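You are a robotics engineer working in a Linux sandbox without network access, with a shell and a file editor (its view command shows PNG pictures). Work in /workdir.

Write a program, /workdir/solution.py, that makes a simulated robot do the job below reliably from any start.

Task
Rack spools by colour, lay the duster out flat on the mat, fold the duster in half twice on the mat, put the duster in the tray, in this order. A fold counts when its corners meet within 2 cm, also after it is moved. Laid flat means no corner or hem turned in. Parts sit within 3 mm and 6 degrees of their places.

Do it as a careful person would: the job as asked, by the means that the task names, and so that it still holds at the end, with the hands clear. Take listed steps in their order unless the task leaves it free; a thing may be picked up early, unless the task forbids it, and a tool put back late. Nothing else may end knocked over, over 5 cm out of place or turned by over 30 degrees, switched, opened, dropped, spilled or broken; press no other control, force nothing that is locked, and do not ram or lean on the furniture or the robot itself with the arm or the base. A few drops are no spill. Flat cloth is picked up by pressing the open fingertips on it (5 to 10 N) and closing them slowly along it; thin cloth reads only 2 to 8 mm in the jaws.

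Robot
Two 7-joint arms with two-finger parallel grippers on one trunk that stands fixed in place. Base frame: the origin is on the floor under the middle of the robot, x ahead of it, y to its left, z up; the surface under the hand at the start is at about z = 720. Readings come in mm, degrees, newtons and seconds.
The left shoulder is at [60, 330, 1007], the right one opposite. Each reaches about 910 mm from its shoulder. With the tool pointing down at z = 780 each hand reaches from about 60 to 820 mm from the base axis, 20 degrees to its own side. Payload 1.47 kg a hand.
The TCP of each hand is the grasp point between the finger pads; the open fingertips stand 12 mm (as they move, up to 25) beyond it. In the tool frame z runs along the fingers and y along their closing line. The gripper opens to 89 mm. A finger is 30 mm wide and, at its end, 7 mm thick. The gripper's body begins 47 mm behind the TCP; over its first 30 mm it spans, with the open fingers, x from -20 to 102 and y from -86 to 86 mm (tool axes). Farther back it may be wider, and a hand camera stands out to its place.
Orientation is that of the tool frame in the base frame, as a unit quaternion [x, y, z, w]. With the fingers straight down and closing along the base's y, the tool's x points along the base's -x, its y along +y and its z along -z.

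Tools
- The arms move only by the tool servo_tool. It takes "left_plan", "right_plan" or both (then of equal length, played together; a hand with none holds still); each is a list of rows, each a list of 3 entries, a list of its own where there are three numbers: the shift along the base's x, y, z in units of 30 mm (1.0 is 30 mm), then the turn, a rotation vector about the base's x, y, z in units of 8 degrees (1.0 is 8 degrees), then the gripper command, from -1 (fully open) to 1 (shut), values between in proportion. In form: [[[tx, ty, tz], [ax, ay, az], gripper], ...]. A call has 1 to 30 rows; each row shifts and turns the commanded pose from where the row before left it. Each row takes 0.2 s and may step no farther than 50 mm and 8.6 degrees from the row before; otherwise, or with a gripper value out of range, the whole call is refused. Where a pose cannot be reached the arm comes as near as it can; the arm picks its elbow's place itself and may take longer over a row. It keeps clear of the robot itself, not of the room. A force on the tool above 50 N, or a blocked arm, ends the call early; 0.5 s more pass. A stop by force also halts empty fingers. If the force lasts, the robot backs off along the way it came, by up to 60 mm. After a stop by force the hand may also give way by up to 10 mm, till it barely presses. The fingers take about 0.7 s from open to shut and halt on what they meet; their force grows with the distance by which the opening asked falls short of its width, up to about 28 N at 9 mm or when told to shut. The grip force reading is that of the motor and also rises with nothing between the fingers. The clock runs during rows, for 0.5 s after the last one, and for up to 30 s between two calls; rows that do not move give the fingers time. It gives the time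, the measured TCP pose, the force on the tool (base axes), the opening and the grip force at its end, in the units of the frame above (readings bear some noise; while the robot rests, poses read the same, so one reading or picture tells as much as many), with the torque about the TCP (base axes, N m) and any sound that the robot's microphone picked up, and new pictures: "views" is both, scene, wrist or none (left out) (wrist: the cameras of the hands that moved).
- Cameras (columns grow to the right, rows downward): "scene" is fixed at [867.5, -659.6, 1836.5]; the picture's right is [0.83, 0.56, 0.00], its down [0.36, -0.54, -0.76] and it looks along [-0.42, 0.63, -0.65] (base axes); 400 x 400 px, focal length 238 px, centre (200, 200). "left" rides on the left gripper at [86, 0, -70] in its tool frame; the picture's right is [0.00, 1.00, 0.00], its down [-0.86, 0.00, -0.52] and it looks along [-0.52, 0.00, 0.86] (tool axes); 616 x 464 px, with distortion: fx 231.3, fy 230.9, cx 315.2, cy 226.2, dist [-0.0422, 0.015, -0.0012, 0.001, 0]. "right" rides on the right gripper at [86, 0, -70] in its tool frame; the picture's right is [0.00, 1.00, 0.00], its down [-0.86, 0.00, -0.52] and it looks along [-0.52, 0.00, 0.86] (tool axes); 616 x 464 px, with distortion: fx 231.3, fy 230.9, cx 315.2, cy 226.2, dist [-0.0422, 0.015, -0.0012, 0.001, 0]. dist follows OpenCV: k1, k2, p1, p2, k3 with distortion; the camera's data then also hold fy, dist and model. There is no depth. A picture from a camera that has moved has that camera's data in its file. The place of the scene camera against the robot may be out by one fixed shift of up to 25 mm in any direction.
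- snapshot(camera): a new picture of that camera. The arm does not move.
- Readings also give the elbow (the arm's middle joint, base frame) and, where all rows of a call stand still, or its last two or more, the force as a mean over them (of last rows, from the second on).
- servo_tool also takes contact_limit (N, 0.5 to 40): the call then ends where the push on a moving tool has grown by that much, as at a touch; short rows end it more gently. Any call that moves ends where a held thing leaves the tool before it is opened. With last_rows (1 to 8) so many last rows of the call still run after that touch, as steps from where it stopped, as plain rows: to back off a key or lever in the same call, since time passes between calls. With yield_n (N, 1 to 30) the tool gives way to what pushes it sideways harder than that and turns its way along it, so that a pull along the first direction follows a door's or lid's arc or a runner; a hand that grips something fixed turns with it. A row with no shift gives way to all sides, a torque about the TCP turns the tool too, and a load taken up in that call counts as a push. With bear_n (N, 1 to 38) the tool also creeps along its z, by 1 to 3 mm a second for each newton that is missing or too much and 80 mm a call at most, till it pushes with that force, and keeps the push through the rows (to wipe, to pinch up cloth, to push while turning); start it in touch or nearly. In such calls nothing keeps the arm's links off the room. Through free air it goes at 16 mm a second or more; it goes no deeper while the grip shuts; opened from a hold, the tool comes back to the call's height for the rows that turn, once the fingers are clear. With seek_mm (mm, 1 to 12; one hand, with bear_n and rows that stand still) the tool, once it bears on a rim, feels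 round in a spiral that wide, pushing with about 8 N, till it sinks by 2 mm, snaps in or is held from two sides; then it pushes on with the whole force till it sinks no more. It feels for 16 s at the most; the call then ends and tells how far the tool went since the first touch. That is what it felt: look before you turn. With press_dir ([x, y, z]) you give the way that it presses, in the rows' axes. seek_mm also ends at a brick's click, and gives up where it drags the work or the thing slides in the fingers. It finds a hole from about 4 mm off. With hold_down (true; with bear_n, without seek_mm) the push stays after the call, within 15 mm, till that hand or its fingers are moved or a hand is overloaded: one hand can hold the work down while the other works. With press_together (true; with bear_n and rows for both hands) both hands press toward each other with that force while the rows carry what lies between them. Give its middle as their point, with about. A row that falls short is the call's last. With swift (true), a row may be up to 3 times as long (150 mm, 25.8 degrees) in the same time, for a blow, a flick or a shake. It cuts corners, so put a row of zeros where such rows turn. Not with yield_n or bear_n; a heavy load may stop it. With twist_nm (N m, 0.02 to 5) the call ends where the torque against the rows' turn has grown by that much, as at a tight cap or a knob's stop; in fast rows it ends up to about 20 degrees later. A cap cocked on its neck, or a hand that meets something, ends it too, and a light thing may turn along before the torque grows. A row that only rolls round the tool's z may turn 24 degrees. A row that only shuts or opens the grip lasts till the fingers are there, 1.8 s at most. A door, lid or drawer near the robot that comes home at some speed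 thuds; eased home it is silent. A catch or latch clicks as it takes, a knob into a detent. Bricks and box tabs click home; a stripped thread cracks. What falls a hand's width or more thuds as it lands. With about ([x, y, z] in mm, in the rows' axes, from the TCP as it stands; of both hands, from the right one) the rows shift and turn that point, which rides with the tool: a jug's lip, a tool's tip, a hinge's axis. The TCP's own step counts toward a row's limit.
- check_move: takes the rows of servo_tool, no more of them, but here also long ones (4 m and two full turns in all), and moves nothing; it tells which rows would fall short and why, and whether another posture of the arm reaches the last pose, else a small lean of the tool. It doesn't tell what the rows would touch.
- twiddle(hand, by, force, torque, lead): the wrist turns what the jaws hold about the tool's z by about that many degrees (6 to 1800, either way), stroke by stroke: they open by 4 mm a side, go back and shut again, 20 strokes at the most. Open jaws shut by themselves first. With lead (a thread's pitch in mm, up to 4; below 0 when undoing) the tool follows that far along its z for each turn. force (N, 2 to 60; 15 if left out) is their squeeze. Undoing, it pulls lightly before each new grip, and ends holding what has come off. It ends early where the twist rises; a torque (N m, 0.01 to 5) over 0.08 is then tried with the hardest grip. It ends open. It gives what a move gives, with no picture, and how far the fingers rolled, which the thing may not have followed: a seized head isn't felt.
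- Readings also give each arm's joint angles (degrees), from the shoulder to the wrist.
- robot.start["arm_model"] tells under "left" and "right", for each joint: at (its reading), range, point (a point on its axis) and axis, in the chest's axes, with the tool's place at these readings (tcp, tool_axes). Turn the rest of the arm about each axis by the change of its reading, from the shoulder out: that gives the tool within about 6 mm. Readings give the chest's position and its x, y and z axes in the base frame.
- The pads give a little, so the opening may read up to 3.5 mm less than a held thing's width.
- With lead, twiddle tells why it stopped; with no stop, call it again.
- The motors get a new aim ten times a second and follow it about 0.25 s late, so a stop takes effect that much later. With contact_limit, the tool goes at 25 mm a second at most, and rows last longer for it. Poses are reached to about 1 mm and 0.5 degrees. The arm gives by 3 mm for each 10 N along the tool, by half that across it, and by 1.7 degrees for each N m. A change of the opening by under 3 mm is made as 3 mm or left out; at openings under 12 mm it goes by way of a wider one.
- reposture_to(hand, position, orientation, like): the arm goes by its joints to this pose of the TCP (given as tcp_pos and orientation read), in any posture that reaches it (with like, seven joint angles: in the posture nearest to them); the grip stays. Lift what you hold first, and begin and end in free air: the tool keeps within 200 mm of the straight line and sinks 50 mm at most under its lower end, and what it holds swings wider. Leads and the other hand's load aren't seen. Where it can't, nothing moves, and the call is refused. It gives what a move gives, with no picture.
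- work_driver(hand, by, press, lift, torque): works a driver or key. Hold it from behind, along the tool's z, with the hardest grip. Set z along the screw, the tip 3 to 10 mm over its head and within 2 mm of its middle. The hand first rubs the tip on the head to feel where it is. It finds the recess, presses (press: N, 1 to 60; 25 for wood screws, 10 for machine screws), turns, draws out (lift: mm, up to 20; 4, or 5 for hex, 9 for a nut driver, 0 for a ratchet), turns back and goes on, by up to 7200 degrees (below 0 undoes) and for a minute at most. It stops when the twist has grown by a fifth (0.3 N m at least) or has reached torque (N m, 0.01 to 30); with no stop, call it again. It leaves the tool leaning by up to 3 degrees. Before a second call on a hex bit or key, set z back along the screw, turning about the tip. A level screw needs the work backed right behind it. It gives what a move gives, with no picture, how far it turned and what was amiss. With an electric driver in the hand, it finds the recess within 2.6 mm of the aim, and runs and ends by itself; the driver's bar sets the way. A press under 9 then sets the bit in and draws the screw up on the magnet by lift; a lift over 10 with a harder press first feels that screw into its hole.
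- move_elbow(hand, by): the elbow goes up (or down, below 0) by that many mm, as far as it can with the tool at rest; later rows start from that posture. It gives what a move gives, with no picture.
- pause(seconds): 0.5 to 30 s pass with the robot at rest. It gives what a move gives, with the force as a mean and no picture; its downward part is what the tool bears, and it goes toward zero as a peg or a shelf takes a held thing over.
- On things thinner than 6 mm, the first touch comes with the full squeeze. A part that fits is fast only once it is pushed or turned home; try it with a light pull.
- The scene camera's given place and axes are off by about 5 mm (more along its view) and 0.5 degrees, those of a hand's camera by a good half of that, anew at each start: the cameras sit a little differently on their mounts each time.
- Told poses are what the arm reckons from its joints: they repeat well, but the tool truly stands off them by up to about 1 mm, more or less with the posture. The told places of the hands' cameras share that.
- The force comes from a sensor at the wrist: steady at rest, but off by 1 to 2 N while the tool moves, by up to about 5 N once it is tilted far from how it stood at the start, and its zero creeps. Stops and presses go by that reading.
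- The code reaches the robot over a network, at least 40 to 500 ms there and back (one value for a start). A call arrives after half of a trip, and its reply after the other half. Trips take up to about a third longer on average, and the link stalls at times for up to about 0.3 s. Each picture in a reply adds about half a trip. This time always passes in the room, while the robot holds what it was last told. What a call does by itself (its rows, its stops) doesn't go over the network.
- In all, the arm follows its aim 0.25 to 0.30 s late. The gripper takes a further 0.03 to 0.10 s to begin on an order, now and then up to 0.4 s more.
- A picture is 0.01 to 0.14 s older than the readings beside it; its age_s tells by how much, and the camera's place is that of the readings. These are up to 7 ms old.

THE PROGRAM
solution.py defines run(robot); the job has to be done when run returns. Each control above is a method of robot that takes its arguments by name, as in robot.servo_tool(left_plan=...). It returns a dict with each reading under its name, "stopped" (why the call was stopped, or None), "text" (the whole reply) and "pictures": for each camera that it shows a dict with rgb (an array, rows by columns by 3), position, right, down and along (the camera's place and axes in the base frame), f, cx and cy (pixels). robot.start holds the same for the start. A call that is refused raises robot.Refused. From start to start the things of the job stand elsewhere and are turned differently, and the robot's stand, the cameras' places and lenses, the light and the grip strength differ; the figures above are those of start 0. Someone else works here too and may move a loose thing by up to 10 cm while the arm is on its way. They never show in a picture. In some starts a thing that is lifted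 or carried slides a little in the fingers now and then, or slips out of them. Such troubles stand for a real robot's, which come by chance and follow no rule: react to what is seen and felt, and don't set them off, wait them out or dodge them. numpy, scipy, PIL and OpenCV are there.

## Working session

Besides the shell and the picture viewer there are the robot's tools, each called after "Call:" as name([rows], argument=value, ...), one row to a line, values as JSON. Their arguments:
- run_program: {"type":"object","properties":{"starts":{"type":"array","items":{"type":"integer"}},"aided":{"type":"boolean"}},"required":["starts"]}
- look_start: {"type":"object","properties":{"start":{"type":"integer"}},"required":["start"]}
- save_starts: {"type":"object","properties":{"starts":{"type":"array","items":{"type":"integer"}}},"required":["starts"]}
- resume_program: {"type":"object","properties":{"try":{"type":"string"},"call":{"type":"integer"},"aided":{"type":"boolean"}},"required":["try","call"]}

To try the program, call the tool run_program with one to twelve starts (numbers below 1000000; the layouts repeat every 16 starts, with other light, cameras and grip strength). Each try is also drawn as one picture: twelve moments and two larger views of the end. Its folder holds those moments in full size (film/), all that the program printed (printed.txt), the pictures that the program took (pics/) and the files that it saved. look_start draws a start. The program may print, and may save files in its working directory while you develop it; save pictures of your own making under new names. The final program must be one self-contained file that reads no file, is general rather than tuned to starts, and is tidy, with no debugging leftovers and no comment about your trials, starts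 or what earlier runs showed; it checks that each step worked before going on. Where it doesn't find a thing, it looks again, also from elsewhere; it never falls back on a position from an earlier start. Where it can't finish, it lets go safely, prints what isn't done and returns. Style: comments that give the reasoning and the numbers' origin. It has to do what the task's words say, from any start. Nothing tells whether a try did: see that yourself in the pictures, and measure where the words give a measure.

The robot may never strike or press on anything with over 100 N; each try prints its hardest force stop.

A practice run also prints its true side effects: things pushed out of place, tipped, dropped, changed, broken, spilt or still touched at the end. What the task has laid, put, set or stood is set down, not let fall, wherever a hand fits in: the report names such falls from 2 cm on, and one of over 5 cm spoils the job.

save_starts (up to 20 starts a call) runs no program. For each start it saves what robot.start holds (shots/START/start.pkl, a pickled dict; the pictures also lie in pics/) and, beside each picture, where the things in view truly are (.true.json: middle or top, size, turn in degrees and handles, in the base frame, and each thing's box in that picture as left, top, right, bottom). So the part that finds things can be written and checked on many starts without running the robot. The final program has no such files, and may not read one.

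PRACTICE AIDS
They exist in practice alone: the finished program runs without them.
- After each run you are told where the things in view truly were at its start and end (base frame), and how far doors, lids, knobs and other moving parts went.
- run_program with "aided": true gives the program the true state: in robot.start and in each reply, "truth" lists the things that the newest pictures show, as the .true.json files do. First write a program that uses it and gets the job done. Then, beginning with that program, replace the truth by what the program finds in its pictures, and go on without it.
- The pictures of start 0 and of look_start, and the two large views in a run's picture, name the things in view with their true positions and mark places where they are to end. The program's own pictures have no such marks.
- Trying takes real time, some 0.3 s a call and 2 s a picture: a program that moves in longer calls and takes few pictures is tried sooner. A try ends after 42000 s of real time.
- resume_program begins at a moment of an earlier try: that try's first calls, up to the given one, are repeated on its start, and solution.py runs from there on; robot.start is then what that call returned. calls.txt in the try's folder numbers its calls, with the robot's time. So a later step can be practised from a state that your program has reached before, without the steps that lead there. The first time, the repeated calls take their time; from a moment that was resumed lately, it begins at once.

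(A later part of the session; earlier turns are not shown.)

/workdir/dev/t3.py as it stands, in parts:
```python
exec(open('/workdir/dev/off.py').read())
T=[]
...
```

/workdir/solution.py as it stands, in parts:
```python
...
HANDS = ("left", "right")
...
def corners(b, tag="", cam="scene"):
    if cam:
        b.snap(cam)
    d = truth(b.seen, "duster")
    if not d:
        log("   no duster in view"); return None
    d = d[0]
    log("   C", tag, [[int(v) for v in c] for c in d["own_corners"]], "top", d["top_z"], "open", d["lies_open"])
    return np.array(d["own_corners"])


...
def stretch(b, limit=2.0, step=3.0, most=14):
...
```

View /workdir/dev/v/a.png

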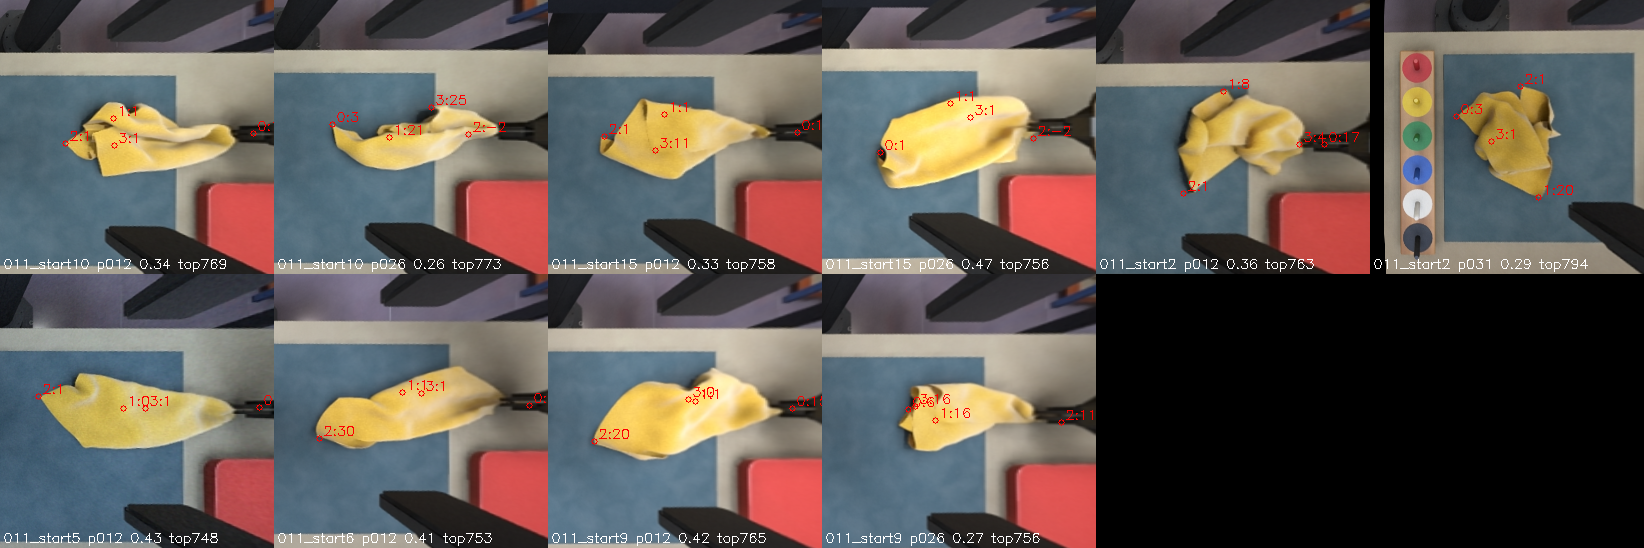

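```bash
cd /workdir && mkdir -p src && cat > src/a_core.py <<'EOF'
import numpy as np
import cv2
from scipy.optimize import least_squares
from scipy.spatial.transform import Rotation as Rot

L, R = HANDS = ("left", "right")
SIDE = {L: 1.0, R: -1.0}
OTHER = {L: R, R: L}
SHOULDER = {L: np.array([60.0, 330.0, 1007.0]), R: np.array([60.0, -330.0, 1007.0])}
DOWN = Rot.from_quat([0, 1, 0, 0])
OPEN = 89.0


class Trouble(Exception):
    """A step did not work out; the caller lets go, looks again and decides anew."""


def V(*a):
    return np.array(a, float)


def norm(v):
    return float(np.linalg.norm(v))


def unit(v):
    return np.asarray(v, float) / (norm(v) + 1e-12)


def perp(v):
    return V(-v[1], v[0])


def heading(v):
    return float(np.degrees(np.arctan2(v[1], v[0])))


def direction(deg):
    return V(np.cos(np.radians(deg)), np.sin(np.radians(deg)))


def wrap(deg):
    return (deg + 180) % 360 - 180


def attitude(yaw, lean=(0, 0)):
    """Tool orientation. yaw: the heading the hand camera looks to. lean: the way (xy) and degrees the fingertips swing out."""
    return Rot.from_rotvec([lean[1], -lean[0], 0], degrees=True) * Rot.from_euler("z", yaw, degrees=True) * DOWN


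def azimuth(h, p):
    return heading(np.asarray(p[:2]) - SHOULDER[h][:2])


def wind(h, yaw, p):
    """The yaw's value within the one turn that the last joint allows; its stop lies where the camera faces the shoulder."""
    return azimuth(h, p) + (yaw - azimuth(h, p)) % 360 - (0 if h == L else 360)


def yaw_room(h, yaw, p):
    """Degrees left between this (wound) yaw and the last joint's nearer stop."""
    rel = (yaw - azimuth(h, p)) * SIDE[h]
    return min(rel, 360 - rel) - 5


def stretch_of(h, p, lean):
    """Shoulder to wrist, mm. The wrist lies 247 mm up the tool and 76 mm toward the shoulder; 648 is the arm's full stretch."""
    z = attitude(0, lean).apply([0, 0, 1])
    w = np.asarray(p, float) - 247 * z - SHOULDER[h]
    return norm(w - 76 * unit(w - (w @ z) * z))


def lean_for(h, p, along=None, base=(0, 0), limit=628):
    """The least outward lean (only along the given line, if any) that brings p within reach."""
    out = unit(np.asarray(p[:2], float) - SHOULDER[h][:2])
    if along is not None:
        out = along * np.sign(along @ out)
    for a in range(0, 81, 2):
        lean = base + out * a
        if stretch_of(h, p, lean) <= limit:
            break
    return lean


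def tip_length(w):
    """How far the fingertips stand beyond the TCP; the linkage swings them forward as they shut."""
    return float(np.interp(w, [0, 36, 50, 70, 84, 89], [26, 25, 23.5, 19.7, 15, 12]))


def tips_at(xy, z, yaw, lean, w):
    """The aim that puts the middle of the fingertips over xy and their lowest edge at z."""
    ax = attitude(yaw, lean).as_matrix()
    tip = ax[:, 2] * tip_length(w)
    low = abs(ax[2, 0]) * 15 + abs(ax[2, 1]) * (w / 2 + 7)
    return dict(p=V(xy[0] - tip[0], xy[1] - tip[1], z + low - tip[2]), yaw=yaw, lean=V(*lean), w=w)


class Arms:
    """Moves the hands through lists of aims, and keeps the newest readings and pictures."""

    def __init__(self, robot):
        self.robot = robot
        self.last = robot.pause(seconds=0.5)
        self.pictures = dict(robot.start["pictures"])
        self.asked = {h: 0.0 if self.gap(h) < 12 else self.gap(h) for h in HANDS}

    def pos(self, h):
        return V(*self.last[h + "_tcp_pos"])

    def rot(self, h):
        return Rot.from_quat(self.last[h + "_orientation"])

    def gap(self, h):
        return self.last[h + "_grip_width"]

    def force(self, h):
        return V(*self.last[h + "_ft_force"])

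    def tips(self, h):
        return self.pos(h) + self.rot(h).apply([0, 0, tip_length(self.gap(h))])

    def yaw_lean(self, h):
        z = self.rot(h).apply([0, 0, 1])
        lean = unit(z[:2]) * np.degrees(np.arccos(np.clip(-z[2], -1, 1)))
        yaw = heading((attitude(0, lean) * DOWN.inv()).inv().apply(self.rot(h).apply([-1, 0, 0])))
        by_joint = azimuth(h, self.pos(h)) + (180 + self.last[h + "_joint angles"][6]) * SIDE[h]
        return by_joint + wrap(yaw - by_joint), lean

    def call(self, name, **kw):
        reply = getattr(self.robot, name)(**kw)
        self.pictures.update(reply.get("pictures") or {})
        if name not in ("snapshot", "check_move"):
            self.last = reply
        return reply

    def rows(self, legs, step, turn):
        """A leg maps hands to aims: p (place), z (height), d (shift), yaw, lean, w (opening); "rows" and "step" slow it."""
        hands = [h for h in HANDS if any(h in leg for leg in legs)]
        now = {h: np.r_[self.pos(h), self.yaw_lean(h)[0], self.yaw_lean(h)[1], self.asked[h]] for h in hands}
        rows = {h: [] for h in hands}
        for leg in legs:
            goal, n = {}, leg.get("rows", 1)
            for h in hands:
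                g, aim = now[h].copy(), leg.get(h, {})
                g[:3] = aim.get("p", g[:3]) + aim.get("d", 0)
                g[2], g[3], g[4:6], g[6] = aim.get("z", g[2]), aim.get("yaw", g[3]), aim.get("lean", g[4:6]), aim.get("w", g[6])
                e = g - now[h]
                n = max(n, int(np.ceil(norm(e[:3]) / leg.get("step", step))), int(np.ceil((abs(e[3]) + norm(e[4:6])) / turn)))
                goal[h] = g
            for h in hands:
                path = np.linspace(now[h], goal[h], n + 1)
                for a, b in zip(path, path[1:]):
                    spin = (attitude(b[3], b[4:6]) * attitude(a[3], a[4:6]).inv()).as_rotvec(degrees=True)
                    rows[h].append([((b - a)[:3] / 30).tolist(), (spin / 8).tolist(), float(np.clip(1 - 2 * b[6] / OPEN, -1, 1))])
            now = goal
        return rows

    def move(self, *legs, step=40.0, turn=8.0, views="none", may_stop=False, **options):
        """Plays the legs. A stop or a pose out of reach raises Trouble, unless a stop is what the move is for."""
        rows = self.rows(legs, step, turn)
        total = len(next(iter(rows.values())))
        for i in range(0, total, 30):
            plan = {h + "_plan": rows[h][i:i + 30] for h in rows}
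            reply = self.call("servo_tool", views=views if i + 30 >= total else "none", **plan, **options)
            short = "out of reach" in reply["text"]
            for h in rows:
                self.asked[h] = (1 - plan[h + "_plan"][-1][2]) * OPEN / 2
                if (short or reply["stopped"]) and abs(self.asked[h] - self.gap(h)) > 8 and self.asked[h] > 0:
                    self.asked[h] = self.gap(h) if self.gap(h) > 12 else 0.0
            if short or (reply["stopped"] and not may_stop):
                raise Trouble(reply["stopped"] or "out of reach")
            if reply["stopped"]:
                break
        return reply

    def travel(self, *legs, **options):
        """A quick move through free air; the still row at its end stops it from cutting the corner."""
        return self.move(*legs, {h: {} for h in HANDS if any(h in leg for leg in legs)}, step=100, turn=22, swift=True, **options)
EOF
cat > src/b_see.py <<'EOF'


class View:
    """One picture with its camera: maps between pixels and the base frame."""

    def __init__(self, pic):
        self.rgb = np.asarray(pic["rgb"])
        self.eye = V(*pic["position"])
        self.axes = np.array([pic["right"], pic["down"], pic["along"]], float)
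        self.K = np.array([[pic["f"], 0, pic["cx"] - 0.5], [0, pic.get("fy", pic["f"]), pic["cy"] - 0.5], [0, 0, 1.0]])
        self.dist = np.array(pic.get("dist", np.zeros(5)), float)

    def pixels(self, pts):
        q = (np.asarray(pts, float) - self.eye) @ self.axes.T
        depth = np.maximum(q[..., 2], 1e-6)
        x, y = q[..., 0] / depth, q[..., 1] / depth
        outside = x * x + y * y > 4.0
        x, y = np.where(outside, 3.0, x), np.where(outside, 3.0, y)
        r2 = x * x + y * y
        k1, k2, p1, p2, k3 = self.dist
        k = 1 + r2 * (k1 + r2 * (k2 + r2 * k3))
        u = x * k + 2 * p1 * x * y + p2 * (r2 + 2 * x * x)
        v = y * k + p1 * (r2 + 2 * y * y) + 2 * p2 * x * y
        return np.stack([self.K[0, 0] * u + self.K[0, 2], self.K[1, 1] * v + self.K[1, 2]], -1)

    def rays(self, px):
        n = cv2.undistortPointsIter(np.asarray(px, float).reshape(-1, 1, 2), self.K, self.dist, None, None, (3, 20, 1e-9)).reshape(-1, 2)
        return np.c_[n, np.ones(len(n))] @ self.axes

    def on_plane(self, px, z):
        d = self.rays(px)
        return self.eye + d * ((z - self.eye[2]) / d[:, 2])[:, None]

    def clear(self):
        """Pixels that the hand's own open fingers and body leave free."""
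        v, u = np.indices(self.rgb.shape[:2])
        du, dv = abs(u - self.K[0, 2]), v - self.K[1, 2]
        return ((dv < 28) | ((du < 66) & (dv < 170))).astype(np.uint8) * 255


class Plan:
    """A grid on a level z, rows along x and columns along y, onto which pictures are redrawn as seen from straight above."""

    def __init__(self, centre, half, z, scale=1.0):
        half = np.broadcast_to(half, 2)
        self.z, self.scale = z, scale
        self.origin = np.asarray(centre[:2], float) - half
        self.xy = np.stack(np.meshgrid(*[self.origin[i] + scale * np.arange(int(2 * half[i] / scale) + 1) for i in (0, 1)], indexing="ij"), -1)

    def draw(self, view):
        """The picture on this grid, and where it shows anything."""
        px = view.pixels(np.dstack([self.xy, np.full(self.xy.shape[:2], self.z)])).astype(np.float32)
        return cv2.remap(view.rgb, px, None, cv2.INTER_CUBIC), cv2.remap(view.clear(), px, None, cv2.INTER_LINEAR) == 255

    def mm(self, col_row):
        return self.origin + self.scale * np.asarray(col_row, float)[..., ::-1]

    def cell(self, xy):
        return ((np.asarray(xy, float)[..., :2] - self.origin) / self.scale)[..., ::-1]


def yellowness(rgb):
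    c = rgb.astype(np.float32) + 4
    return (c[..., 0] + c[..., 1] - 2 * c[..., 2]) / c.sum(-1)


def largest(mask):
    n, label, stats, _ = cv2.connectedComponentsWithStats(mask.astype(np.uint8))
    return label == 1 + np.argmax(stats[1:, 4]) if n > 1 else mask


class Outline:
    """The duster's shape on the table, from one or two pictures."""

    def __init__(self, views, mat, z=724.5):
        self.plan = plan = Plan(mat[:2] + V(0, 140), (300, 335), z)
        votes, seen = 0, 0
        for view in views:
            rgb, clear = plan.draw(view)
            soft = cv2.GaussianBlur(rgb, (0, 0), 1.0)
            votes = votes + (clear & (yellowness(soft) > 0.28) & (soft[..., 1] > 0.62 * soft[..., 0]))
            seen = seen + clear.astype(int)
        mask = cv2.morphologyEx(((votes == seen) & (seen > 0)).astype(np.uint8), cv2.MORPH_OPEN, np.ones((3, 3)))
        rims = cv2.findContours(mask, cv2.RETR_EXTERNAL, cv2.CHAIN_APPROX_NONE)[0]
        if not rims or max(map(cv2.contourArea, rims)) < 3000:
            raise Trouble("the duster is not in view")
        rim = max(rims, key=cv2.contourArea)
        self.mask = cv2.drawContours(np.zeros_like(mask), [rim], -1, 1, -1)
        self.area = float(self.mask.sum())
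        self.centre = plan.xy[self.mask > 0].mean(0)
        self.depth = cv2.distanceTransform(self.mask, cv2.DIST_L2, 5)
        self.rim = plan.mm(rim[:, 0])
        self.polygon = plan.mm(cv2.approxPolyDP(rim, 6.0, True)[:, 0])
        if cv2.contourArea(self.polygon.astype(np.float32), True) < 0:
            self.polygon = self.polygon[::-1]

    def inside(self, xy):
        """How far a point lies within the outline, 0 if outside."""
        c, r = np.round(self.plan.cell(xy)).astype(int)
        return float(self.depth[r, c]) if 0 <= r < self.depth.shape[0] and 0 <= c < self.depth.shape[1] else 0.0

    def wedge(self, tip, radius=40):
        """The way into the cloth from a point of the rim, and the angle that the cloth fills there."""
        pts = self.plan.xy[self.mask > 0]
        near = pts[np.linalg.norm(pts - tip, axis=1) < radius]
        return unit(near.mean(0) - tip), len(near) / (np.pi * radius ** 2) * 360
EOF
cat > src/z_dev.py <<'EOF'


# ---- development hooks
import json, time
_T0 = time.time()
_state = dict(n=0, truth=None, arms=None)


def log(*a):
    with open("log.txt", "a") as f:
        print(*a, file=f)


def _save(name, p, truth):
    open("p" + name + ".png", "wb").write(cv2.imencode(".png", np.asarray(p["rgb"])[:, :, ::-1])[1].tobytes())
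    d = {k: (v.tolist() if hasattr(v, "tolist") else v) for k, v in p.items() if k != "rgb"}
    d["truth"] = truth
    d["tag"] = _state.get("tag", "")
    json.dump(d, open("p" + name + ".json", "w"))


_call = Arms.call


def _traced(self, name, **kw):
    r = _call(self, name, **kw)
    _state["n"] += 1
    _state["arms"] = self
    if r.get("pictures"):
        _state["truth"] = r.get("truth")
        for c, p in r["pictures"].items():
            _save(f"{_state['n'] + 1:03d}_{c}", p, r.get("truth"))
    if name not in ("snapshot", "check_move"):
        extra = [l for l in r["text"].split("\n") if not l.startswith(("left_", "right_", "chest", "t:", "left joints", "right joints"))]
        if extra and extra[0] != "taken":
            log("   !", _state["n"] + 1, " ".join(extra)[:200])
    return r


Arms.call = _traced


def truth(name, src=None):
    return [x for x in (src or _state["truth"] or []) if x["name"] == name]


def say(tag, hands=()):
    a = _state["arms"]
    s = f"[{_state['n'] + 1} t={a.last['t']:.0f}] {tag}"
    for h in hands:
        y, l = a.yaw_lean(h)
        s += f" | {h[0]} {np.round(a.pos(h)).astype(int).tolist()} y{y:.0f} l{l[0]:.0f},{l[1]:.0f} F{a.last[h + '_ft_force']} g{a.gap(h)}"
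    log(s)


def say_cloth(tag, o=None):
    d = truth("duster")
    s = f"{tag}" + (f" area {o.area / 1000:.1f}" if o is not None else "")
    if d:
        d = d[0]
        s += f" open {d['lies_open']} top {d['top_z']:.0f} " + str([[int(v) for v in c] for c in d["own_corners"]]).replace(" ", "")
    say(s)
EOF
cat > src/c_cloth.py <<'EOF'


MAT_Z = 723.0
SIDE_MM = 290.0


class Duster:
    def __init__(self, arms, mat):
        self.arms, self.mat = arms, V(*mat[:2])

    def held(self, h):
        return self.arms.gap(h) > 1.5

    def rise(self):
        low = {h: dict(z=835) for h in HANDS if self.arms.pos(h)[2] < 825}
        if low:
            self.arms.move(low)

    def watch_pose(self, h):
        p = V(*(self.mat + V(-45, 130 * SIDE[h])), 1070)
        return dict(p=p, yaw=azimuth(h, p) + SIDE[h] * max(25, abs(azimuth(h, p))), lean=lean_for(h, p), w=OPEN)

    def survey(self, tag=""):
        self.rise()
        self.arms.travel({h: self.watch_pose(h) for h in HANDS}, views="wrist")
        o = Outline([View(self.arms.pictures[h]) for h in HANDS], self.mat)
        say_cloth("LOOK " + tag, o)  # dev
        return o

    def pinch(self, spots, w, z=MAT_Z + 1, tries=3):
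        """spots: hand -> (xy, yaw, way to move on after a miss)."""
        arms = self.arms
        spots = dict(spots)
        for k in range(tries):
            def aim(h, height):
                xy, yaw, onward = spots[h]
                xy = xy + onward * k
                return tips_at(xy, height, yaw, lean_for(h, V(*xy, 750), along=direction(yaw), limit=634), w)
            if k == 0:
                arms.travel({h: aim(h, z + 90) for h in spots})
            else:
                arms.move({h: dict(d=V(0, 0, 15)) for h in spots}, {h: dict(w=w) for h in spots}, may_stop=True)
            arms.move({h: aim(h, z + 25) for h in spots}, {h: aim(h, z + 1) for h in spots} | {"step": 8})
            arms.move({h: {} for h in spots} | {"rows": 3}, bear_n=7)
            arms.move({h: {} for h in spots}, {h: dict(w=18) for h in spots} | {"rows": 3}, {h: dict(w=0) for h in spots}, bear_n=7)
            say(f"pinch w{w}", spots)  # dev
            spots = {h: s for h, s in spots.items() if not self.held(h)}
            if not spots:
                return
            w = min(w + 5, 84)
        raise Trouble("the fingers found no cloth")

    def carry(self, *legs, **options):
        hands = [h for h in HANDS if any(h in leg for leg in legs) and self.held(h)]
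        self.arms.move(*legs, **options)
        if any(self.arms.gap(h) < 0.8 for h in hands):
            raise Trouble("the duster slipped")

    def hold_at(self, h, xy, height, yaw):
        """The aim for shut fingertips at this height over the mat, leaning only as far as the reach needs."""
        lean = lean_for(h, V(*xy, MAT_Z + height + 26))
        return dict(tips_at(xy, MAT_Z + height, yaw, lean, 0))

    def let_go(self, hands=HANDS, away=(0, 0)):
        self.arms.move({h: dict(w=40) for h in hands}, {h: {} for h in hands}, {h: dict(d=V(*away, 40)) for h in hands} | {"step": 15},
                       {h: dict(d=V(0, 0, 50)) for h in hands}, may_stop=True)

    @staticmethod
    def arc(length):
        """(run, height) points that lay a hanging length down so that its end trails and nothing piles up."""
        return [(length * (np.sin(a) + 0.06 * a), 5 + length * np.cos(a) * (1 - 0.25 * np.sin(2 * a))) for a in np.radians(np.arange(0, 91, 15))]

    def tauten(self, most, back):
        """Draws the hands apart until the cloth pulls, then gives some slack again."""
        arms = self.arms
        u = unit((arms.tips(L) - arms.tips(R)) * [1, 1, 0])
        self.carry({h: dict(d=u * SIDE[h] * most / 2) for h in HANDS} | {"step": 2.5}, contact_limit=2.5, may_stop=True)
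        say("taut", HANDS)  # dev
        self.carry({h: dict(d=-u * SIDE[h] * back / 2) for h in HANDS})
        return norm((arms.tips(L) - arms.tips(R))[:2])

    def string_out(self, tip, inward):
        """From a bundle: hang it by one tip, trail it over the mat, take the far tip too and lay it down as a triangle."""
        arms, mat = self.arms, self.mat
        arms.travel({R: dict(p=V(mat[0] - 120, min(mat[1] - 400, -250), 1000), yaw=-90, lean=(0, 0), w=OPEN)})
        spot = tip + inward * 22
        self.pinch({L: (spot, wind(L, heading(-inward), spot), inward * 8)}, 50, z=721)
        start = mat + V(-70, -100)
        self.carry({L: dict(z=800), "step": 20}, {L: self.hold_at(L, spot * 0.6 + mat * 0.4, 300, arms.yaw_lean(L)[0])},
                   {L: self.hold_at(L, start + V(0, 40), 420, 90)})
        self.carry(*[{L: self.hold_at(L, start + V(0, run), height, 90)} for run, height in self.arc(365)], step=30)
        p = V(*(mat + V(-130, -60)), 1010)
        arms.travel({R: dict(p=p, yaw=0, lean=lean_for(R, p))}, views="wrist")
        o = Outline([View(arms.pictures[R])], mat)
        say_cloth("trail", o)  # dev
        tip = o.rim[np.argmax(np.linalg.norm(o.rim - arms.tips(L)[:2], axis=1))]
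        inward, angle = o.wedge(tip)
        say(f"tip {tip.round()} angle {angle:.0f} length {norm(tip - arms.tips(L)[:2]):.0f}")  # dev
        spot = tip + inward * 24
        self.pinch({R: (spot, wind(R, heading(-inward), spot), inward * 8)}, 64)
        span = norm((arms.tips(L) - arms.tips(R))[:2]) - 15
        def both(x, height):
            return {h: self.hold_at(h, mat + V(x, 35 + SIDE[h] * span / 2), height, 90 * SIDE[h]) for h in HANDS}
        self.carry({h: dict(d=V(0, -SIDE[h] * 7, 40)) for h in HANDS} | {"step": 20}, both(0, 240), step=30)
        span = self.tauten(max(400 - span, 20), 22)
        self.carry(*[both(100 - run, height) for run, height in self.arc(195)], step=30)
        self.let_go()

    def hems(self, o):
        """Straight stretches of the outline that may be hems, best first: (score, start, end)."""
        found, poly = [], o.polygon
        for i in range(len(poly)):
            for n in range(1, min(5, len(poly))):
                pts = poly[np.arange(i, i + n + 1) % len(poly)]
                a, b = pts[0], pts[-1]
                length = norm(b - a)
                bend = np.abs((pts - a) @ perp(unit(b - a))).max()
                if 130 < length < SIDE_MM + 35 and bend < 22:
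                    square = [np.exp(-((o.wedge(q)[1] - 90) / 22) ** 2) for q in (a, b)]
                    found.append((min(length, SIDE_MM) - 3 * bend + 70 * sum(square), a, b))
        return sorted(found, key=lambda f: -f[0])

    def hang(self, o, a, b):
        """Lifts the duster by the edge a-b (cloth on its left) and lays it down again with that edge leading."""
        arms, mat = self.arms, self.mat
        along = unit(b - a)
        out = -perp(along)
        spots = []
        for end, way in ((a, along), (b, -along)):
            for s in range(20, 140, 4):
                edge = end + way * s
                sink = next((d for d in range(-25, 30) if o.inside(edge - out * d) > 0), 0)
                spot = edge - out * (sink + 37)
                if o.inside(spot - out * 28) > 12:
                    break
            spots.append(spot)
        ahead = 1.0 if out[0] > 0 else -1.0
        spot = dict(zip(HANDS, spots[::-1] if ahead > 0 else spots))
        span = norm(spots[1] - spots[0])
        turn = wrap(-90 - heading(spot[R] - spot[L]))
        yaw = {}
        for h in HANDS:
            yaw[h] = 270 * SIDE[h]
            if yaw_room(h, yaw[h] - turn, spot[h]) < 15:
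                yaw[h] = 90 * SIDE[h]
        say(f"hang span {span:.0f} turn {turn:.0f} ahead {ahead} spots {np.round(spots).tolist()}")  # dev
        self.pinch({h: (spot[h], yaw[h] - turn, -out * 3) for h in HANDS}, 56)
        middle = (spot[L] + spot[R]) / 2
        skew = (middle - (a + b) / 2) @ unit(spot[L] - spot[R])
        def both(xy, height, part=1.0):
            across = direction(90 - turn * (1 - part))
            return {h: self.hold_at(h, xy + across * SIDE[h] * span / 2, height, yaw[h] - turn * (1 - part)) for h in HANDS}
        start = mat + V(-160 * ahead, 15 + skew)
        lift = middle - out * 80
        self.carry(both(middle, 50, 0) | {"step": 20}, both(lift, 200, 0.2), both((lift + start) / 2, 290, 0.6), both(start + V(40 * ahead, 0), 310), step=30)
        arms.call("snapshot", camera="scene"); say_cloth("hanging")  # dev
        self.carry(*[both(start + V(run * ahead, 0), height) for run, height in self.arc(262)], step=30)
        self.let_go()
EOF
cat > src/r1.py <<'EOF'


def run(robot):
    arms = Arms(robot)
    _state["arms"] = arms
    d = truth("duster", robot.start["truth"])[0]
    mat = V(*truth("mat", robot.start["truth"])[0]["top"])
    cloth = Duster(arms, mat)
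    try:
        cloth.string_out(V(*d["own_corners"][0][:2]), -direction(55))
        o = cloth.survey("triangle")
        _, a, b = cloth.hems(o)[0]
        cloth.hang(o, a, b)
        o = cloth.survey("hem")
    except Trouble as e:
        say("TROUBLE " + str(e), HANDS)
EOF
cat > mk.sh <<'EOF'
#!/bin/bash
cd /workdir/src; cat a_core.py b_see.py $(ls c_*.py d_*.py e_*.py 2>/dev/null) z_dev.py "$@" > ../solution.py; python3 -m py_compile ../solution.py && echo built
EOF
chmod +x mk.sh; ./mk.sh r1.py
cat > dev/off.py <<'EOF'
import json,pickle,glob,os,sys
for f in ['a_core.py','b_see.py']+sorted(os.path.basename(x) for x in glob.glob('/workdir/src/[cde]_*.py')): exec(open('/workdir/src/'+f).read())
def say(*a,**k): pass
def say_cloth(*a,**k): pass
def load(path):
    path=path[:-4] if path.endswith('.png') else path
    d=json.load(open(path+'.json')); d['rgb']=cv2.imread(path+'.png')[:,:,::-1].copy()
    v=View(d); v.truth=d.get('truth'); v.d=d; return v
def tr(v,name): return [t for t in (v.truth or []) if t['name']==name]
MATS=[(600,25),(550,-25),(650,-75),(500,-25),(500,25),(600,75),(550,225),(500,25),(600,25),(600,-25),(600,-125),(550,25),(600,-25),(550,75),(600,-75),(500,-25)]
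def mat_of(run): return V(*MATS[int(run.rstrip('/').split('start')[-1].split('/')[0])%16])
def show(tiles,cols,name='a'):
    H=max(t.shape[0] for t in tiles); W=max(t.shape[1] for t in tiles); T=[]
    for t in tiles:
        if t.ndim==2: t=np.dstack([t]*3)
        c=np.zeros((H,W,3),np.uint8); c[:t.shape[0],:t.shape[1]]=t; T.append(c)
    while len(T)%cols: T.append(np.zeros((H,W,3),np.uint8))
    cv2.imwrite(f'/workdir/dev/v/{name}.png',np.vstack([np.hstack(T[i:i+cols]) for i in range(0,len(T),cols)])[:,:,::-1])
def mark(im,pl,p,col=(255,0,0),txt=None,r=3):
    c=tuple(int(round(x)) for x in pl.cell(p)); cv2.circle(im,c,r,col,1)
    if txt is not None: cv2.putText(im,str(txt),(c[0]+4,c[1]-3),0,.4,col,1)
EOF
cat > dev/top.py <<'EOF'
exec(open('/workdir/dev/off.py').read())
# top.py cols scale files : top views around the mat
cols,sc=int(sys.argv[1]),float(sys.argv[2])
T=[]
for f in sys.argv[3:]:
    v=load(f); d=tr(v,'duster'); m=mat_of(os.path.dirname(f))
    pl=Plan(m+V(0,25),(230,245),724,sc); im=pl.draw(v)[0]
    s=os.path.dirname(f).split('start')[-1]+' '+os.path.basename(f)[1:4]
    if d:
        d=d[0]
        for i,c in enumerate(d['own_corners']): mark(im,pl,v.on_plane(v.pixels(c),724)[0],txt=f'{i}')
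        s+=f" {d['lies_open']} t{d['top_z']-723:.0f}"
    cv2.putText(im,s,(3,im.shape[0]-6),0,.45,(255,255,255),1)
    T.append(im)
show(T,cols)
EOF
```

```text
built
```

Call:
run_program(starts=[2,3,6,9,10,13], aided=true)

```text
start 2: the program ran to its end; ended at 51 s after 21 calls; force stops 0; side effects: duster is still touched; picture: runs/038_start2/film.png
truly, at the start (base frame, mm): spool middle [562.0, -565.0, 746.0], turned 124.0 degrees; spool middle [540.0, -404.0, 746.0], turned 77.0 degrees; spool middle [751.0, -514.0, 746.0], turned 25.0 degrees; spool middle [634.0, -402.0, 746.0], turned 117.0 degrees; spool middle [551.0, -484.0, 746.0], turned 31.0 degrees; spool middle [758.0, -404.0, 746.0], turned -158.0 degrees; duster middle [507.0, 302.0, 739.0], its own corners [[547.0, 394.0, 721.0], [494.0, 308.0, 721.0], [549.0, 285.0, 727.0], [549.0, 359.0, 721.0]], 28% lying open; mat top [650.0, -75.0, 723.0], turned -90.0 degrees; duster tray top [780.0, 250.0, 724.0], turned -90.0 degrees
truly, at the end (base frame, mm): spool middle [562.0, -565.0, 746.0], turned 124.0 degrees; spool middle [540.0, -404.0, 746.0], turned 77.0 degrees; spool middle [751.0, -514.0, 746.0], turned 25.0 degrees; spool middle [634.0, -402.0, 746.0], turned 117.0 degrees; spool middle [551.0, -484.0, 746.0], turned 31.0 degrees; spool middle [758.0, -404.0, 746.0], turned -158.0 degrees; duster middle [577.0, 119.0, 737.0], its own corners [[577.0, 254.0, 733.0], [506.0, 93.0, 732.0], [658.0, 52.0, 724.0], [577.0, 230.0, 722.0]], 28% lying open; mat top [650.0, -75.0, 723.0], turned -90.0 degrees; duster tray top [780.0, 250.0, 724.0], turned -90.0 degrees; tray middle [780.0, 250.0, 731.0], turned -90.0 degrees; spool rack middle [655.0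, -305.0, 749.0], turned -90.0 degrees; magnifying glass middle [835.0, 572.0, 729.0], turned -70.0 degrees; short divider middle [610.0, 673.0, 737.0], turned 0.0 degrees

start 3: the program ran to its end; ended at 89 s after 28 calls; force stops 0; side effects: none; picture: runs/038_start3/film.png
truly, at the start (base frame, mm): spool middle [563.0, -403.0, 746.0], turned -93.0 degrees; spool middle [347.0, -368.0, 746.0], turned 15.0 degrees; spool middle [748.0, -323.0, 746.0], turned -6.0 degrees; spool middle [472.0, -347.0, 746.0], turned -165.0 degrees; spool middle [420.0, -489.0, 746.0], turned -128.0 degrees; spool middle [665.0, -339.0, 746.0], turned 116.0 degrees; duster middle [406.0, 361.0, 737.0], its own corners [[440.0, 469.0, 721.0], [406.0, 383.0, 720.0], [395.0, 326.0, 755.0], [460.0, 416.0, 721.0]], 24% lying open; mat top [500.0, -25.0, 723.0], turned -90.0 degrees; duster tray top [630.0, 300.0, 724.0], turned -90.0 degrees; tray middle [630.0, 300.0, 731.0], turned -90.0 degrees; blue shorts middle [504.0, -798.0, 740.0], its own corners (two of the hem, then the upper outer ends) [[566.0, -874.0, 751.0], [466.0, -805.0, 721.0], [569.0, -786.0, 722.0], [542.0, -893.0, 730.0]], the middle of its top edge [614.0, -854.0, 723.0], 25% lying open
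truly, at the end (base frame, mm): spool middle [563.0, -403.0, 746.0], turned -93.0 degrees; spool middle [347.0, -368.0, 746.0], turned 15.0 degrees; spool middle [748.0, -323.0, 746.0], turned -6.0 degrees; spool middle [472.0, -347.0, 746.0], turned -165.0 degrees; spool middle [420.0, -489.0, 746.0], turned -128.0 degrees; spool middle [665.0, -339.0, 746.0], turned 116.0 degrees; duster middle [563.0, 3.0, 732.0], its own corners [[464.0, 140.0, 743.0], [442.0, -108.0, 724.0], [675.0, -78.0, 724.0], [637.0, 127.0, 724.0]], 64% lying open; mat top [500.0, -25.0, 723.0], turned -90.0 degrees; duster tray top [630.0, 300.0, 724.0], turned -90.0 degrees; spool rack middle [505.0, -255.0, 749.0], turned -90.0 degrees; tray middle [630.0, 300.0, 731.0], turned -90.0 degrees

start 6: the program ran to its end; ended at 80 s after 28 calls; force stops 0; side effects: none; picture: runs/038_start6/film.png
truly, at the start (base frame, mm): spool middle [538.0, -297.0, 746.0], turned 76.0 degrees; spool middle [386.0, -131.0, 746.0], turned 117.0 degrees; spool middle [701.0, -138.0, 746.0], turned -4.0 degrees; spool middle [538.0, -93.0, 746.0], turned -4.0 degrees; spool middle [434.0, -238.0, 746.0], turned 172.0 degrees; spool middle [615.0, -104.0, 746.0], turned -5.0 degrees; duster middle [411.0, 517.0, 736.0], its own corners [[448.0, 635.0, 721.0], [405.0, 545.0, 721.0], [372.0, 500.0, 722.0], [468.0, 520.0, 721.0]], 27% lying open; mat top [550.0, 225.0, 723.0], turned -90.0 degrees; duster tray top [680.0, 550.0, 724.0], turned -90.0 degrees; spool rack middle [555.0, -5.0, 749.0], turned -90.0 degrees; tray middle [680.0, 550.0, 731.0], turned -90.0 degrees
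truly, at the end (base frame, mm): spool middle [538.0, -297.0, 746.0], turned 76.0 degrees; spool middle [386.0, -131.0, 746.0], turned 117.0 degrees; spool middle [701.0, -138.0, 746.0], turned -4.0 degrees; spool middle [538.0, -93.0, 746.0], turned -4.0 degrees; spool middle [434.0, -238.0, 746.0], turned 172.0 degrees; spool middle [615.0, -104.0, 746.0], turned -5.0 degrees; duster middle [422.0, 183.0, 735.0], its own corners [[461.0, 334.0, 726.0], [471.0, 129.0, 727.0], [424.0, 28.0, 724.0], [456.0, 185.0, 735.0]], 24% lying open; mat top [550.0, 225.0, 723.0], turned -90.0 degrees; duster tray top [680.0, 550.0, 724.0], turned -90.0 degrees; spool rack middle [555.0, -5.0, 749.0], turned -90.0 degrees; tray middle [680.0, 550.0, 731.0], turned -90.0 degrees

start 9: the program ran to its end; ended at 87 s after 28 calls; force stops 0; side effects: none; picture: runs/038_start9/film.png
truly, at the start (base frame, mm): spool middle [570.0, -417.0, 746.0], turned -19.0 degrees; spool middle [474.0, -346.0, 746.0], turned -55.0 degrees; spool middle [717.0, -467.0, 746.0], turned -45.0 degrees; spool middle [600.0, -326.0, 746.0], turned -2.0 degrees; spool middle [454.0, -445.0, 746.0], turned 10.0 degrees; spool middle [667.0, -346.0, 746.0], turned 19.0 degrees; duster middle [468.0, 258.0, 735.0], its own corners [[476.0, 380.0, 721.0], [443.0, 270.0, 721.0], [436.0, 210.0, 731.0], [517.0, 299.0, 721.0]], 33% lying open; mat top [600.0, -25.0, 723.0], turned -90.0 degrees; duster tray top [730.0, 300.0, 724.0], turned -90.0 degrees; blue shorts middle [604.0, -798.0, 740.0], its own corners (two of the hem, then the upper outer ends) [[666.0, -874.0, 751.0], [566.0, -805.0, 721.0], [669.0, -786.0, 722.0], [642.0, -893.0, 730.0]], the middle of its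 top edge [714.0, -854.0, 723.0], 25% lying open; tray middle [730.0, 300.0, 731.0], turned -90.0 degrees
truly, at the end (base frame, mm): spool middle [570.0, -417.0, 746.0], turned -19.0 degrees; spool middle [474.0, -346.0, 746.0], turned -55.0 degrees; spool middle [717.0, -467.0, 746.0], turned -45.0 degrees; spool middle [600.0, -326.0, 746.0], turned -2.0 degrees; spool middle [454.0, -445.0, 746.0], turned 10.0 degrees; spool middle [667.0, -346.0, 746.0], turned 19.0 degrees; duster middle [506.0, -59.0, 731.0], its own corners [[479.0, 133.0, 749.0], [640.0, -76.0, 725.0], [473.0, -161.0, 724.0], [555.0, -68.0, 725.0]], 41% lying open; mat top [600.0, -25.0, 723.0], turned -90.0 degrees; duster tray top [730.0, 300.0, 724.0], turned -90.0 degrees; spool rack middle [605.0, -255.0, 749.0], turned -90.0 degrees; tray middle [730.0, 300.0, 731.0], turned -90.0 degrees
truly, parts that move: window handle turns from 0 (shut) to 90 (open) degrees: 0 at the start, 0 to 0 on the way, 0 at the end

start 10: the program ran to its end; ended at 84 s after 28 calls; force stops 0; side effects: none; picture: runs/038_start10/film.png
truly, at the start (base frame, mm): spool middle [609.0, -655.0, 746.0], turned 136.0 degrees; spool middle [555.0, -522.0, 746.0], turned 24.0 degrees; spool middle [749.0, -522.0, 746.0], turned -54.0 degrees; spool middle [621.0, -441.0, 746.0], turned -47.0 degrees; spool middle [431.0, -492.0, 746.0], turned 68.0 degrees; spool middle [746.0, -436.0, 746.0], turned -6.0 degrees; duster middle [477.0, 170.0, 737.0], its own corners [[490.0, 282.0, 721.0], [451.0, 180.0, 721.0], [462.0, 145.0, 766.0], [538.0, 214.0, 721.0]], 27% lying open; mat top [600.0, -125.0, 723.0], turned -90.0 degrees; duster tray top [730.0, 200.0, 724.0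], turned -90.0 degrees; spool rack middle [605.0, -355.0, 749.0], turned -90.0 degrees; tray middle [730.0, 200.0, 731.0], turned -90.0 degrees
truly, at the end (base frame, mm): spool middle [609.0, -655.0, 746.0], turned 136.0 degrees; spool middle [555.0, -522.0, 746.0], turned 24.0 degrees; spool middle [749.0, -522.0, 746.0], turned -54.0 degrees; spool middle [621.0, -441.0, 746.0], turned -47.0 degrees; spool middle [431.0, -492.0, 746.0], turned 68.0 degrees; spool middle [746.0, -436.0, 746.0], turned -6.0 degrees; duster middle [486.0, -95.0, 732.0], its own corners [[444.0, 86.0, 730.0], [598.0, -128.0, 733.0], [465.0, -267.0, 731.0], [503.0, -109.0, 724.0]], 41% lying open; mat top [600.0, -125.0, 723.0], turned -90.0 degrees; duster tray top [730.0, 200.0, 724.0], turned -90.0 degrees; spool rack middle [605.0, -355.0, 749.0], turned -90.0 degrees; tray middle [730.0, 200.0, 731.0], turned -90.0 degrees
truly, parts that move: window handle turns from 0 (shut) to 90 (open) degrees: 0 at the start, 0 to 0 on the way, 0 at the end

start 13: the program ran to its end; ended at 47 s after 21 calls; force stops 0; side effects: duster is still touched; picture: runs/038_start13/film.png
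truly, at the start (base frame, mm): spool middle [540.0, -363.0, 746.0], turned 7.0 degrees; spool middle [358.0, -316.0, 746.0], turned 118.0 degrees; spool middle [572.0, -438.0, 746.0], turned -66.0 degrees; spool middle [498.0, -274.0, 746.0], turned -142.0 degrees; spool middle [447.0, -437.0, 746.0], turned -47.0 degrees; spool middle [586.0, -250.0, 746.0], turned 7.0 degrees; duster middle [414.0, 389.0, 736.0], its own corners [[478.0, 479.0, 721.0], [427.0, 399.0, 721.0], [417.0, 363.0, 734.0], [473.0, 433.0, 721.0]], 29% lying open; mat top [550.0, 75.0, 723.0], turned -90.0 degrees; duster tray top [680.0, 400.0, 724.0], turned -90.0 degrees; spool rack middle [555.0, -155.0, 749.0], turned -90.0 degrees; tray middle [680.0, 400.0, 731.0], turned -90.0 degrees
truly, at the end (base frame, mm): spool middle [540.0, -363.0, 746.0], turned 7.0 degrees; spool middle [358.0, -316.0, 746.0], turned 118.0 degrees; spool middle [572.0, -438.0, 746.0], turned -66.0 degrees; spool middle [498.0, -274.0, 746.0], turned -142.0 degrees; spool middle [447.0, -437.0, 746.0], turned -47.0 degrees; spool middle [586.0, -250.0, 746.0], turned 7.0 degrees; duster middle [474.0, 278.0, 734.0], its own corners [[477.0, 392.0, 737.0], [486.0, 188.0, 724.0], [543.0, 185.0, 726.0], [478.0, 358.0, 721.0]], 29% lying open; mat top [550.0, 75.0, 723.0], turned -90.0 degrees; duster tray top [680.0, 400.0, 724.0], turned -90.0 degrees; tray middle [680.0, 400.0, 731.0], turned -90.0 degrees; spool rack middle [555.0, -155.0, 749.0], turned -90.0 degrees; magnifying glass middle [735.0, 722.0, 729.0], turned -70.0 degrees
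```

```bash
cd /workdir && for r in runs/038*; do echo == $r; cut -c1-190 $r/log.txt; done; python3 dev/top.py 6 1.9 $(for r in runs/038*; do ls $r/p[0-9]*_right.png; done)
```

```text
== runs/038_start10
[6 t=17] pinch w50 | l [479, 264, 746] y55 l-0,-0 F[0.6, -0.2, 6.1] g2.8
[9 t=29] trail area 22.7 open 0.32 top 761 [[531,175,756],[498,0,723],[527,-157,735],[580,-50,727]]
[9 t=29] tip [ 527. -154.] angle 103 length 328
[13 t=38] pinch w64 | r [538, -131, 749] y-105 l1,0 F[4.8, -0.4, 6.9] g12.4
   ! 15 stopped in row 15 (right hand): the force on the tool changed by as much as was asked; the commanded pose now lies on the row's line, as far along as the tool got
[15 t=46] taut | l [600, 87, 988] y90 l-0,0 F[0.0, -2.0, 0.3] g2.8 | r [595, -264, 983] y-90 l-1,-0 F[0.0, 2.4, -0.4] g3.2
[19 t=56] LOOK triangle area 28.3 open 0.42 top 756 [[500,79,750],[622,-106,733],[478,-280,733],[581,-133,725]]
[19 t=56] hang span 175 turn 1 ahead -1.0 spots [[501.0, -19.0], [500.0, -194.0]]
[23 t=70] pinch w56 | l [504, -20, 750] y269 l0,-0 F[0.3, 0.1, 7.5] g3.2 | r [500, -192, 750] y-270 l-0,-0 F[-2.7, 0.4, 6.6] g3.2
[25 t=74] hanging open 0.18 top 1057 [[712,92,1018],[749,-131,881],[715,-264,1040],[735,-112,994]]
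[28 t=84] LOOK hem area 28.1 open 0.41 top 759 [[444,86,730],[598,-128,733],[465,-267,731],[503,-109,724]]
== runs/038_start13
[6 t=11] pinch w50 | l [466, 461, 747] y55 l1,0 F[-0.1, -0.1, 4.7] g2.7
[9 t=24] trail area 21.7 open 0.27 top 772 [[480,387,740],[485,188,724],[543,185,726],[480,353,723]]
[9 t=24] tip [529. 163.] angle 101 length 217
[13 t=32] pinch w64 | r [519, 186, 769] y-61 l0,2 F[-1.6, -2.2, 8.3] g0.0
[17 t=40] pinch w69 | r [517, 192, 770] y-61 l0,2 F[-0.9, -7.3, 8.1] g0.0
[21 t=47] pinch w74 | r [514, 197, 774] y-62 l-0,2 F[0.0, -9.4, 8.7] g0.0
[21 t=47] TROUBLE the fingers found no cloth | l [478, 380, 749] y91 l-0,-0 F[-0.3, 9.5, -8.5] g2.7 | r [514, 197, 774] y-62 l-0,2 F[0.0, -9.4, 8.7] g0.0
== runs/038_start2
[6 t=17] pinch w50 | l [536, 376, 746] y55 l0,-0 F[0.2, -0.1, 6.9] g2.9
[9 t=29] trail area 21.9 open 0.28 top 784 [[580,246,739],[507,93,732],[657,51,731],[580,221,728]]
[9 t=29] tip [632.  14.] angle 138 length 216
[13 t=37] pinch w64 | r [623, 36, 771] y-61 l-0,2 F[-1.1, -2.3, 8.8] g0.0
[17 t=44] pinch w69 | r [620, 41, 769] y-61 l-0,2 F[-0.7, -5.0, 8.6] g0.0
[21 t=51] pinch w74 | r [617, 47, 771] y-62 l-0,2 F[0.3, -9.1, 8.1] g0.0
[21 t=51] TROUBLE the fingers found no cloth | l [576, 232, 747] y90 l-0,0 F[-0.6, 9.5, -7.9] g2.9 | r [617, 47, 771] y-62 l-0,2 F[0.3, -9.1, 8.1] g0.0
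== runs/038_start3
[6 t=18] pinch w50 | l [428, 453, 746] y55 l0,0 F[0.4, -0.2, 7.1] g2.8
[9 t=31] trail area 39.1 open 0.51 top 760 [[430,287,741],[426,96,724],[410,-94,724],[473,101,726]]
[9 t=31] tip [410. -93.] angle 94 length 368
[13 t=44] pinch w64 | r [408, -68, 749] y-86 l0,0 F[-1.2, -0.1, 6.0] g2.8
   ! 15 stopped in row 15 (left hand): the force on the tool changed by as much as was asked; the commanded pose now lies on the row's line, as far along as the tool got
[15 t=50] taut | l [500, 204, 989] y90 l0,-0 F[0.1, -1.6, -0.2] g2.0 | r [499, -185, 986] y-90 l-0,-0 F[-0.4, 1.7, 0.2] g2.8
[19 t=60] LOOK triangle area 36.0 open 0.48 top 743 [[370,205,739],[523,1,725],[357,-193,736],[525,20,724]]
[19 t=60] hang span 153 turn 42 ahead 1.0 spots [[393.0, -84.0], [495.0, 29.0]]
[23 t=74] pinch w56 | l [498, 33, 749] y228 l-0,-1 F[2.6, 14.6, 6.8] g2.5 | r [393, -88, 750] y-133 l0,1 F[-4.1, -14.0, 7.7] g11.5
[25 t=78] hanging open 0.17 top 1055 [[357,149,829],[381,-85,812],[426,-98,980],[378,118,1019]]
[28 t=89] LOOK hem area 51.2 open 0.64 top 761 [[464,140,743],[442,-108,724],[675,-78,724],[637,127,724]]
== runs/038_start6
[6 t=12] pinch w50 | l [437, 618, 746] y55 l0,0 F[-1.2, -0.3, 6.8] g2.4
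[9 t=24] trail area 22.2 open 0.3 top 760 [[480,539,757],[463,375,723],[445,257,732],[512,305,729]]
[9 t=24] tip [498. 247.] angle 129 length 278
[13 t=32] pinch w64 | r [492, 269, 752] y-77 l-3,12 F[-4.6, -0.9, 8.0] g2.4
   ! 15 stopped in row 19 (left hand): the force on the tool changed by as much as was asked; the commanded pose now lies on the row's line, as far along as the tool got
[15 t=40] taut | l [551, 420, 988] y90 l0,-0 F[-0.3, -1.9, -0.1] g2.4 | r [550, 96, 985] y-90 l5,4 F[-0.3, 1.7, 0.3] g2.4
[19 t=50] LOOK triangle area 23.4 open 0.35 top 762 [[443,426,746],[529,189,727],[399,94,730],[533,212,735]]
[19 t=50] hang span 115 turn 10 ahead -1.0 spots [[456.0, 284.0], [436.0, 170.0]]
[23 t=66] pinch w56 | l [458, 282, 751] y260 l0,-0 F[-0.8, -1.5, 7.3] g3.6 | r [437, 172, 750] y-279 l-0,0 F[-1.1, 0.5, 6.7] g4.0
[25 t=69] hanging open 0.16 top 1066 [[695,344,961],[693,125,955],[652,41,974],[707,166,981]]
[28 t=80] LOOK hem area 14.5 open 0.24 top 765 [[461,334,726],[471,129,727],[424,28,724],[456,185,735]]
== runs/038_start9
[6 t=17] pinch w50 | l [465, 362, 746] y55 l0,0 F[-0.1, -0.1, 6.0] g2.5
[9 t=30] trail area 23.0 open 0.3 top 765 [[530,280,754],[499,126,724],[524,-8,724],[498,131,724]]
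[9 t=30] tip [548. -40.] angle 111 length 314
[13 t=40] pinch w64 | r [554, -13, 749] y-105 l-0,0 F[-1.4, 1.1, 6.5] g2.8
   ! 15 stopped in row 17 (left hand): the force on the tool changed by as much as was asked; the commanded pose now lies on the row's line, as far along as the tool got
[15 t=47] taut | l [600, 182, 989] y90 l0,-0 F[0.2, -2.5, -0.2] g2.5 | r [600, -164, 985] y-90 l0,-0 F[0.2, 2.1, -0.1] g2.5
[19 t=57] LOOK triangle area 33.6 open 0.47 top 760 [[450,187,737],[614,-31,724],[445,-151,732],[635,-6,724]]
[19 t=57] hang span 196 turn -5 ahead -1.0 spots [[488.0, 104.0], [505.0, -92.0]]
[23 t=72] pinch w56 | l [490, 102, 750] y275 l1,-0 F[-1.0, 0.2, 7.1] g2.5 | r [508, -91, 749] y-265 l0,0 F[0.5, -0.8, 7.1] g2.5
[25 t=76] hanging open 0.12 top 1073 [[695,135,1016],[715,-72,837],[678,-152,998],[720,-68,922]]
[28 t=87] LOOK hem area 28.8 open 0.41 top 777 [[479,133,749],[640,-76,725],[473,-161,724],[555,-68,725]]
```

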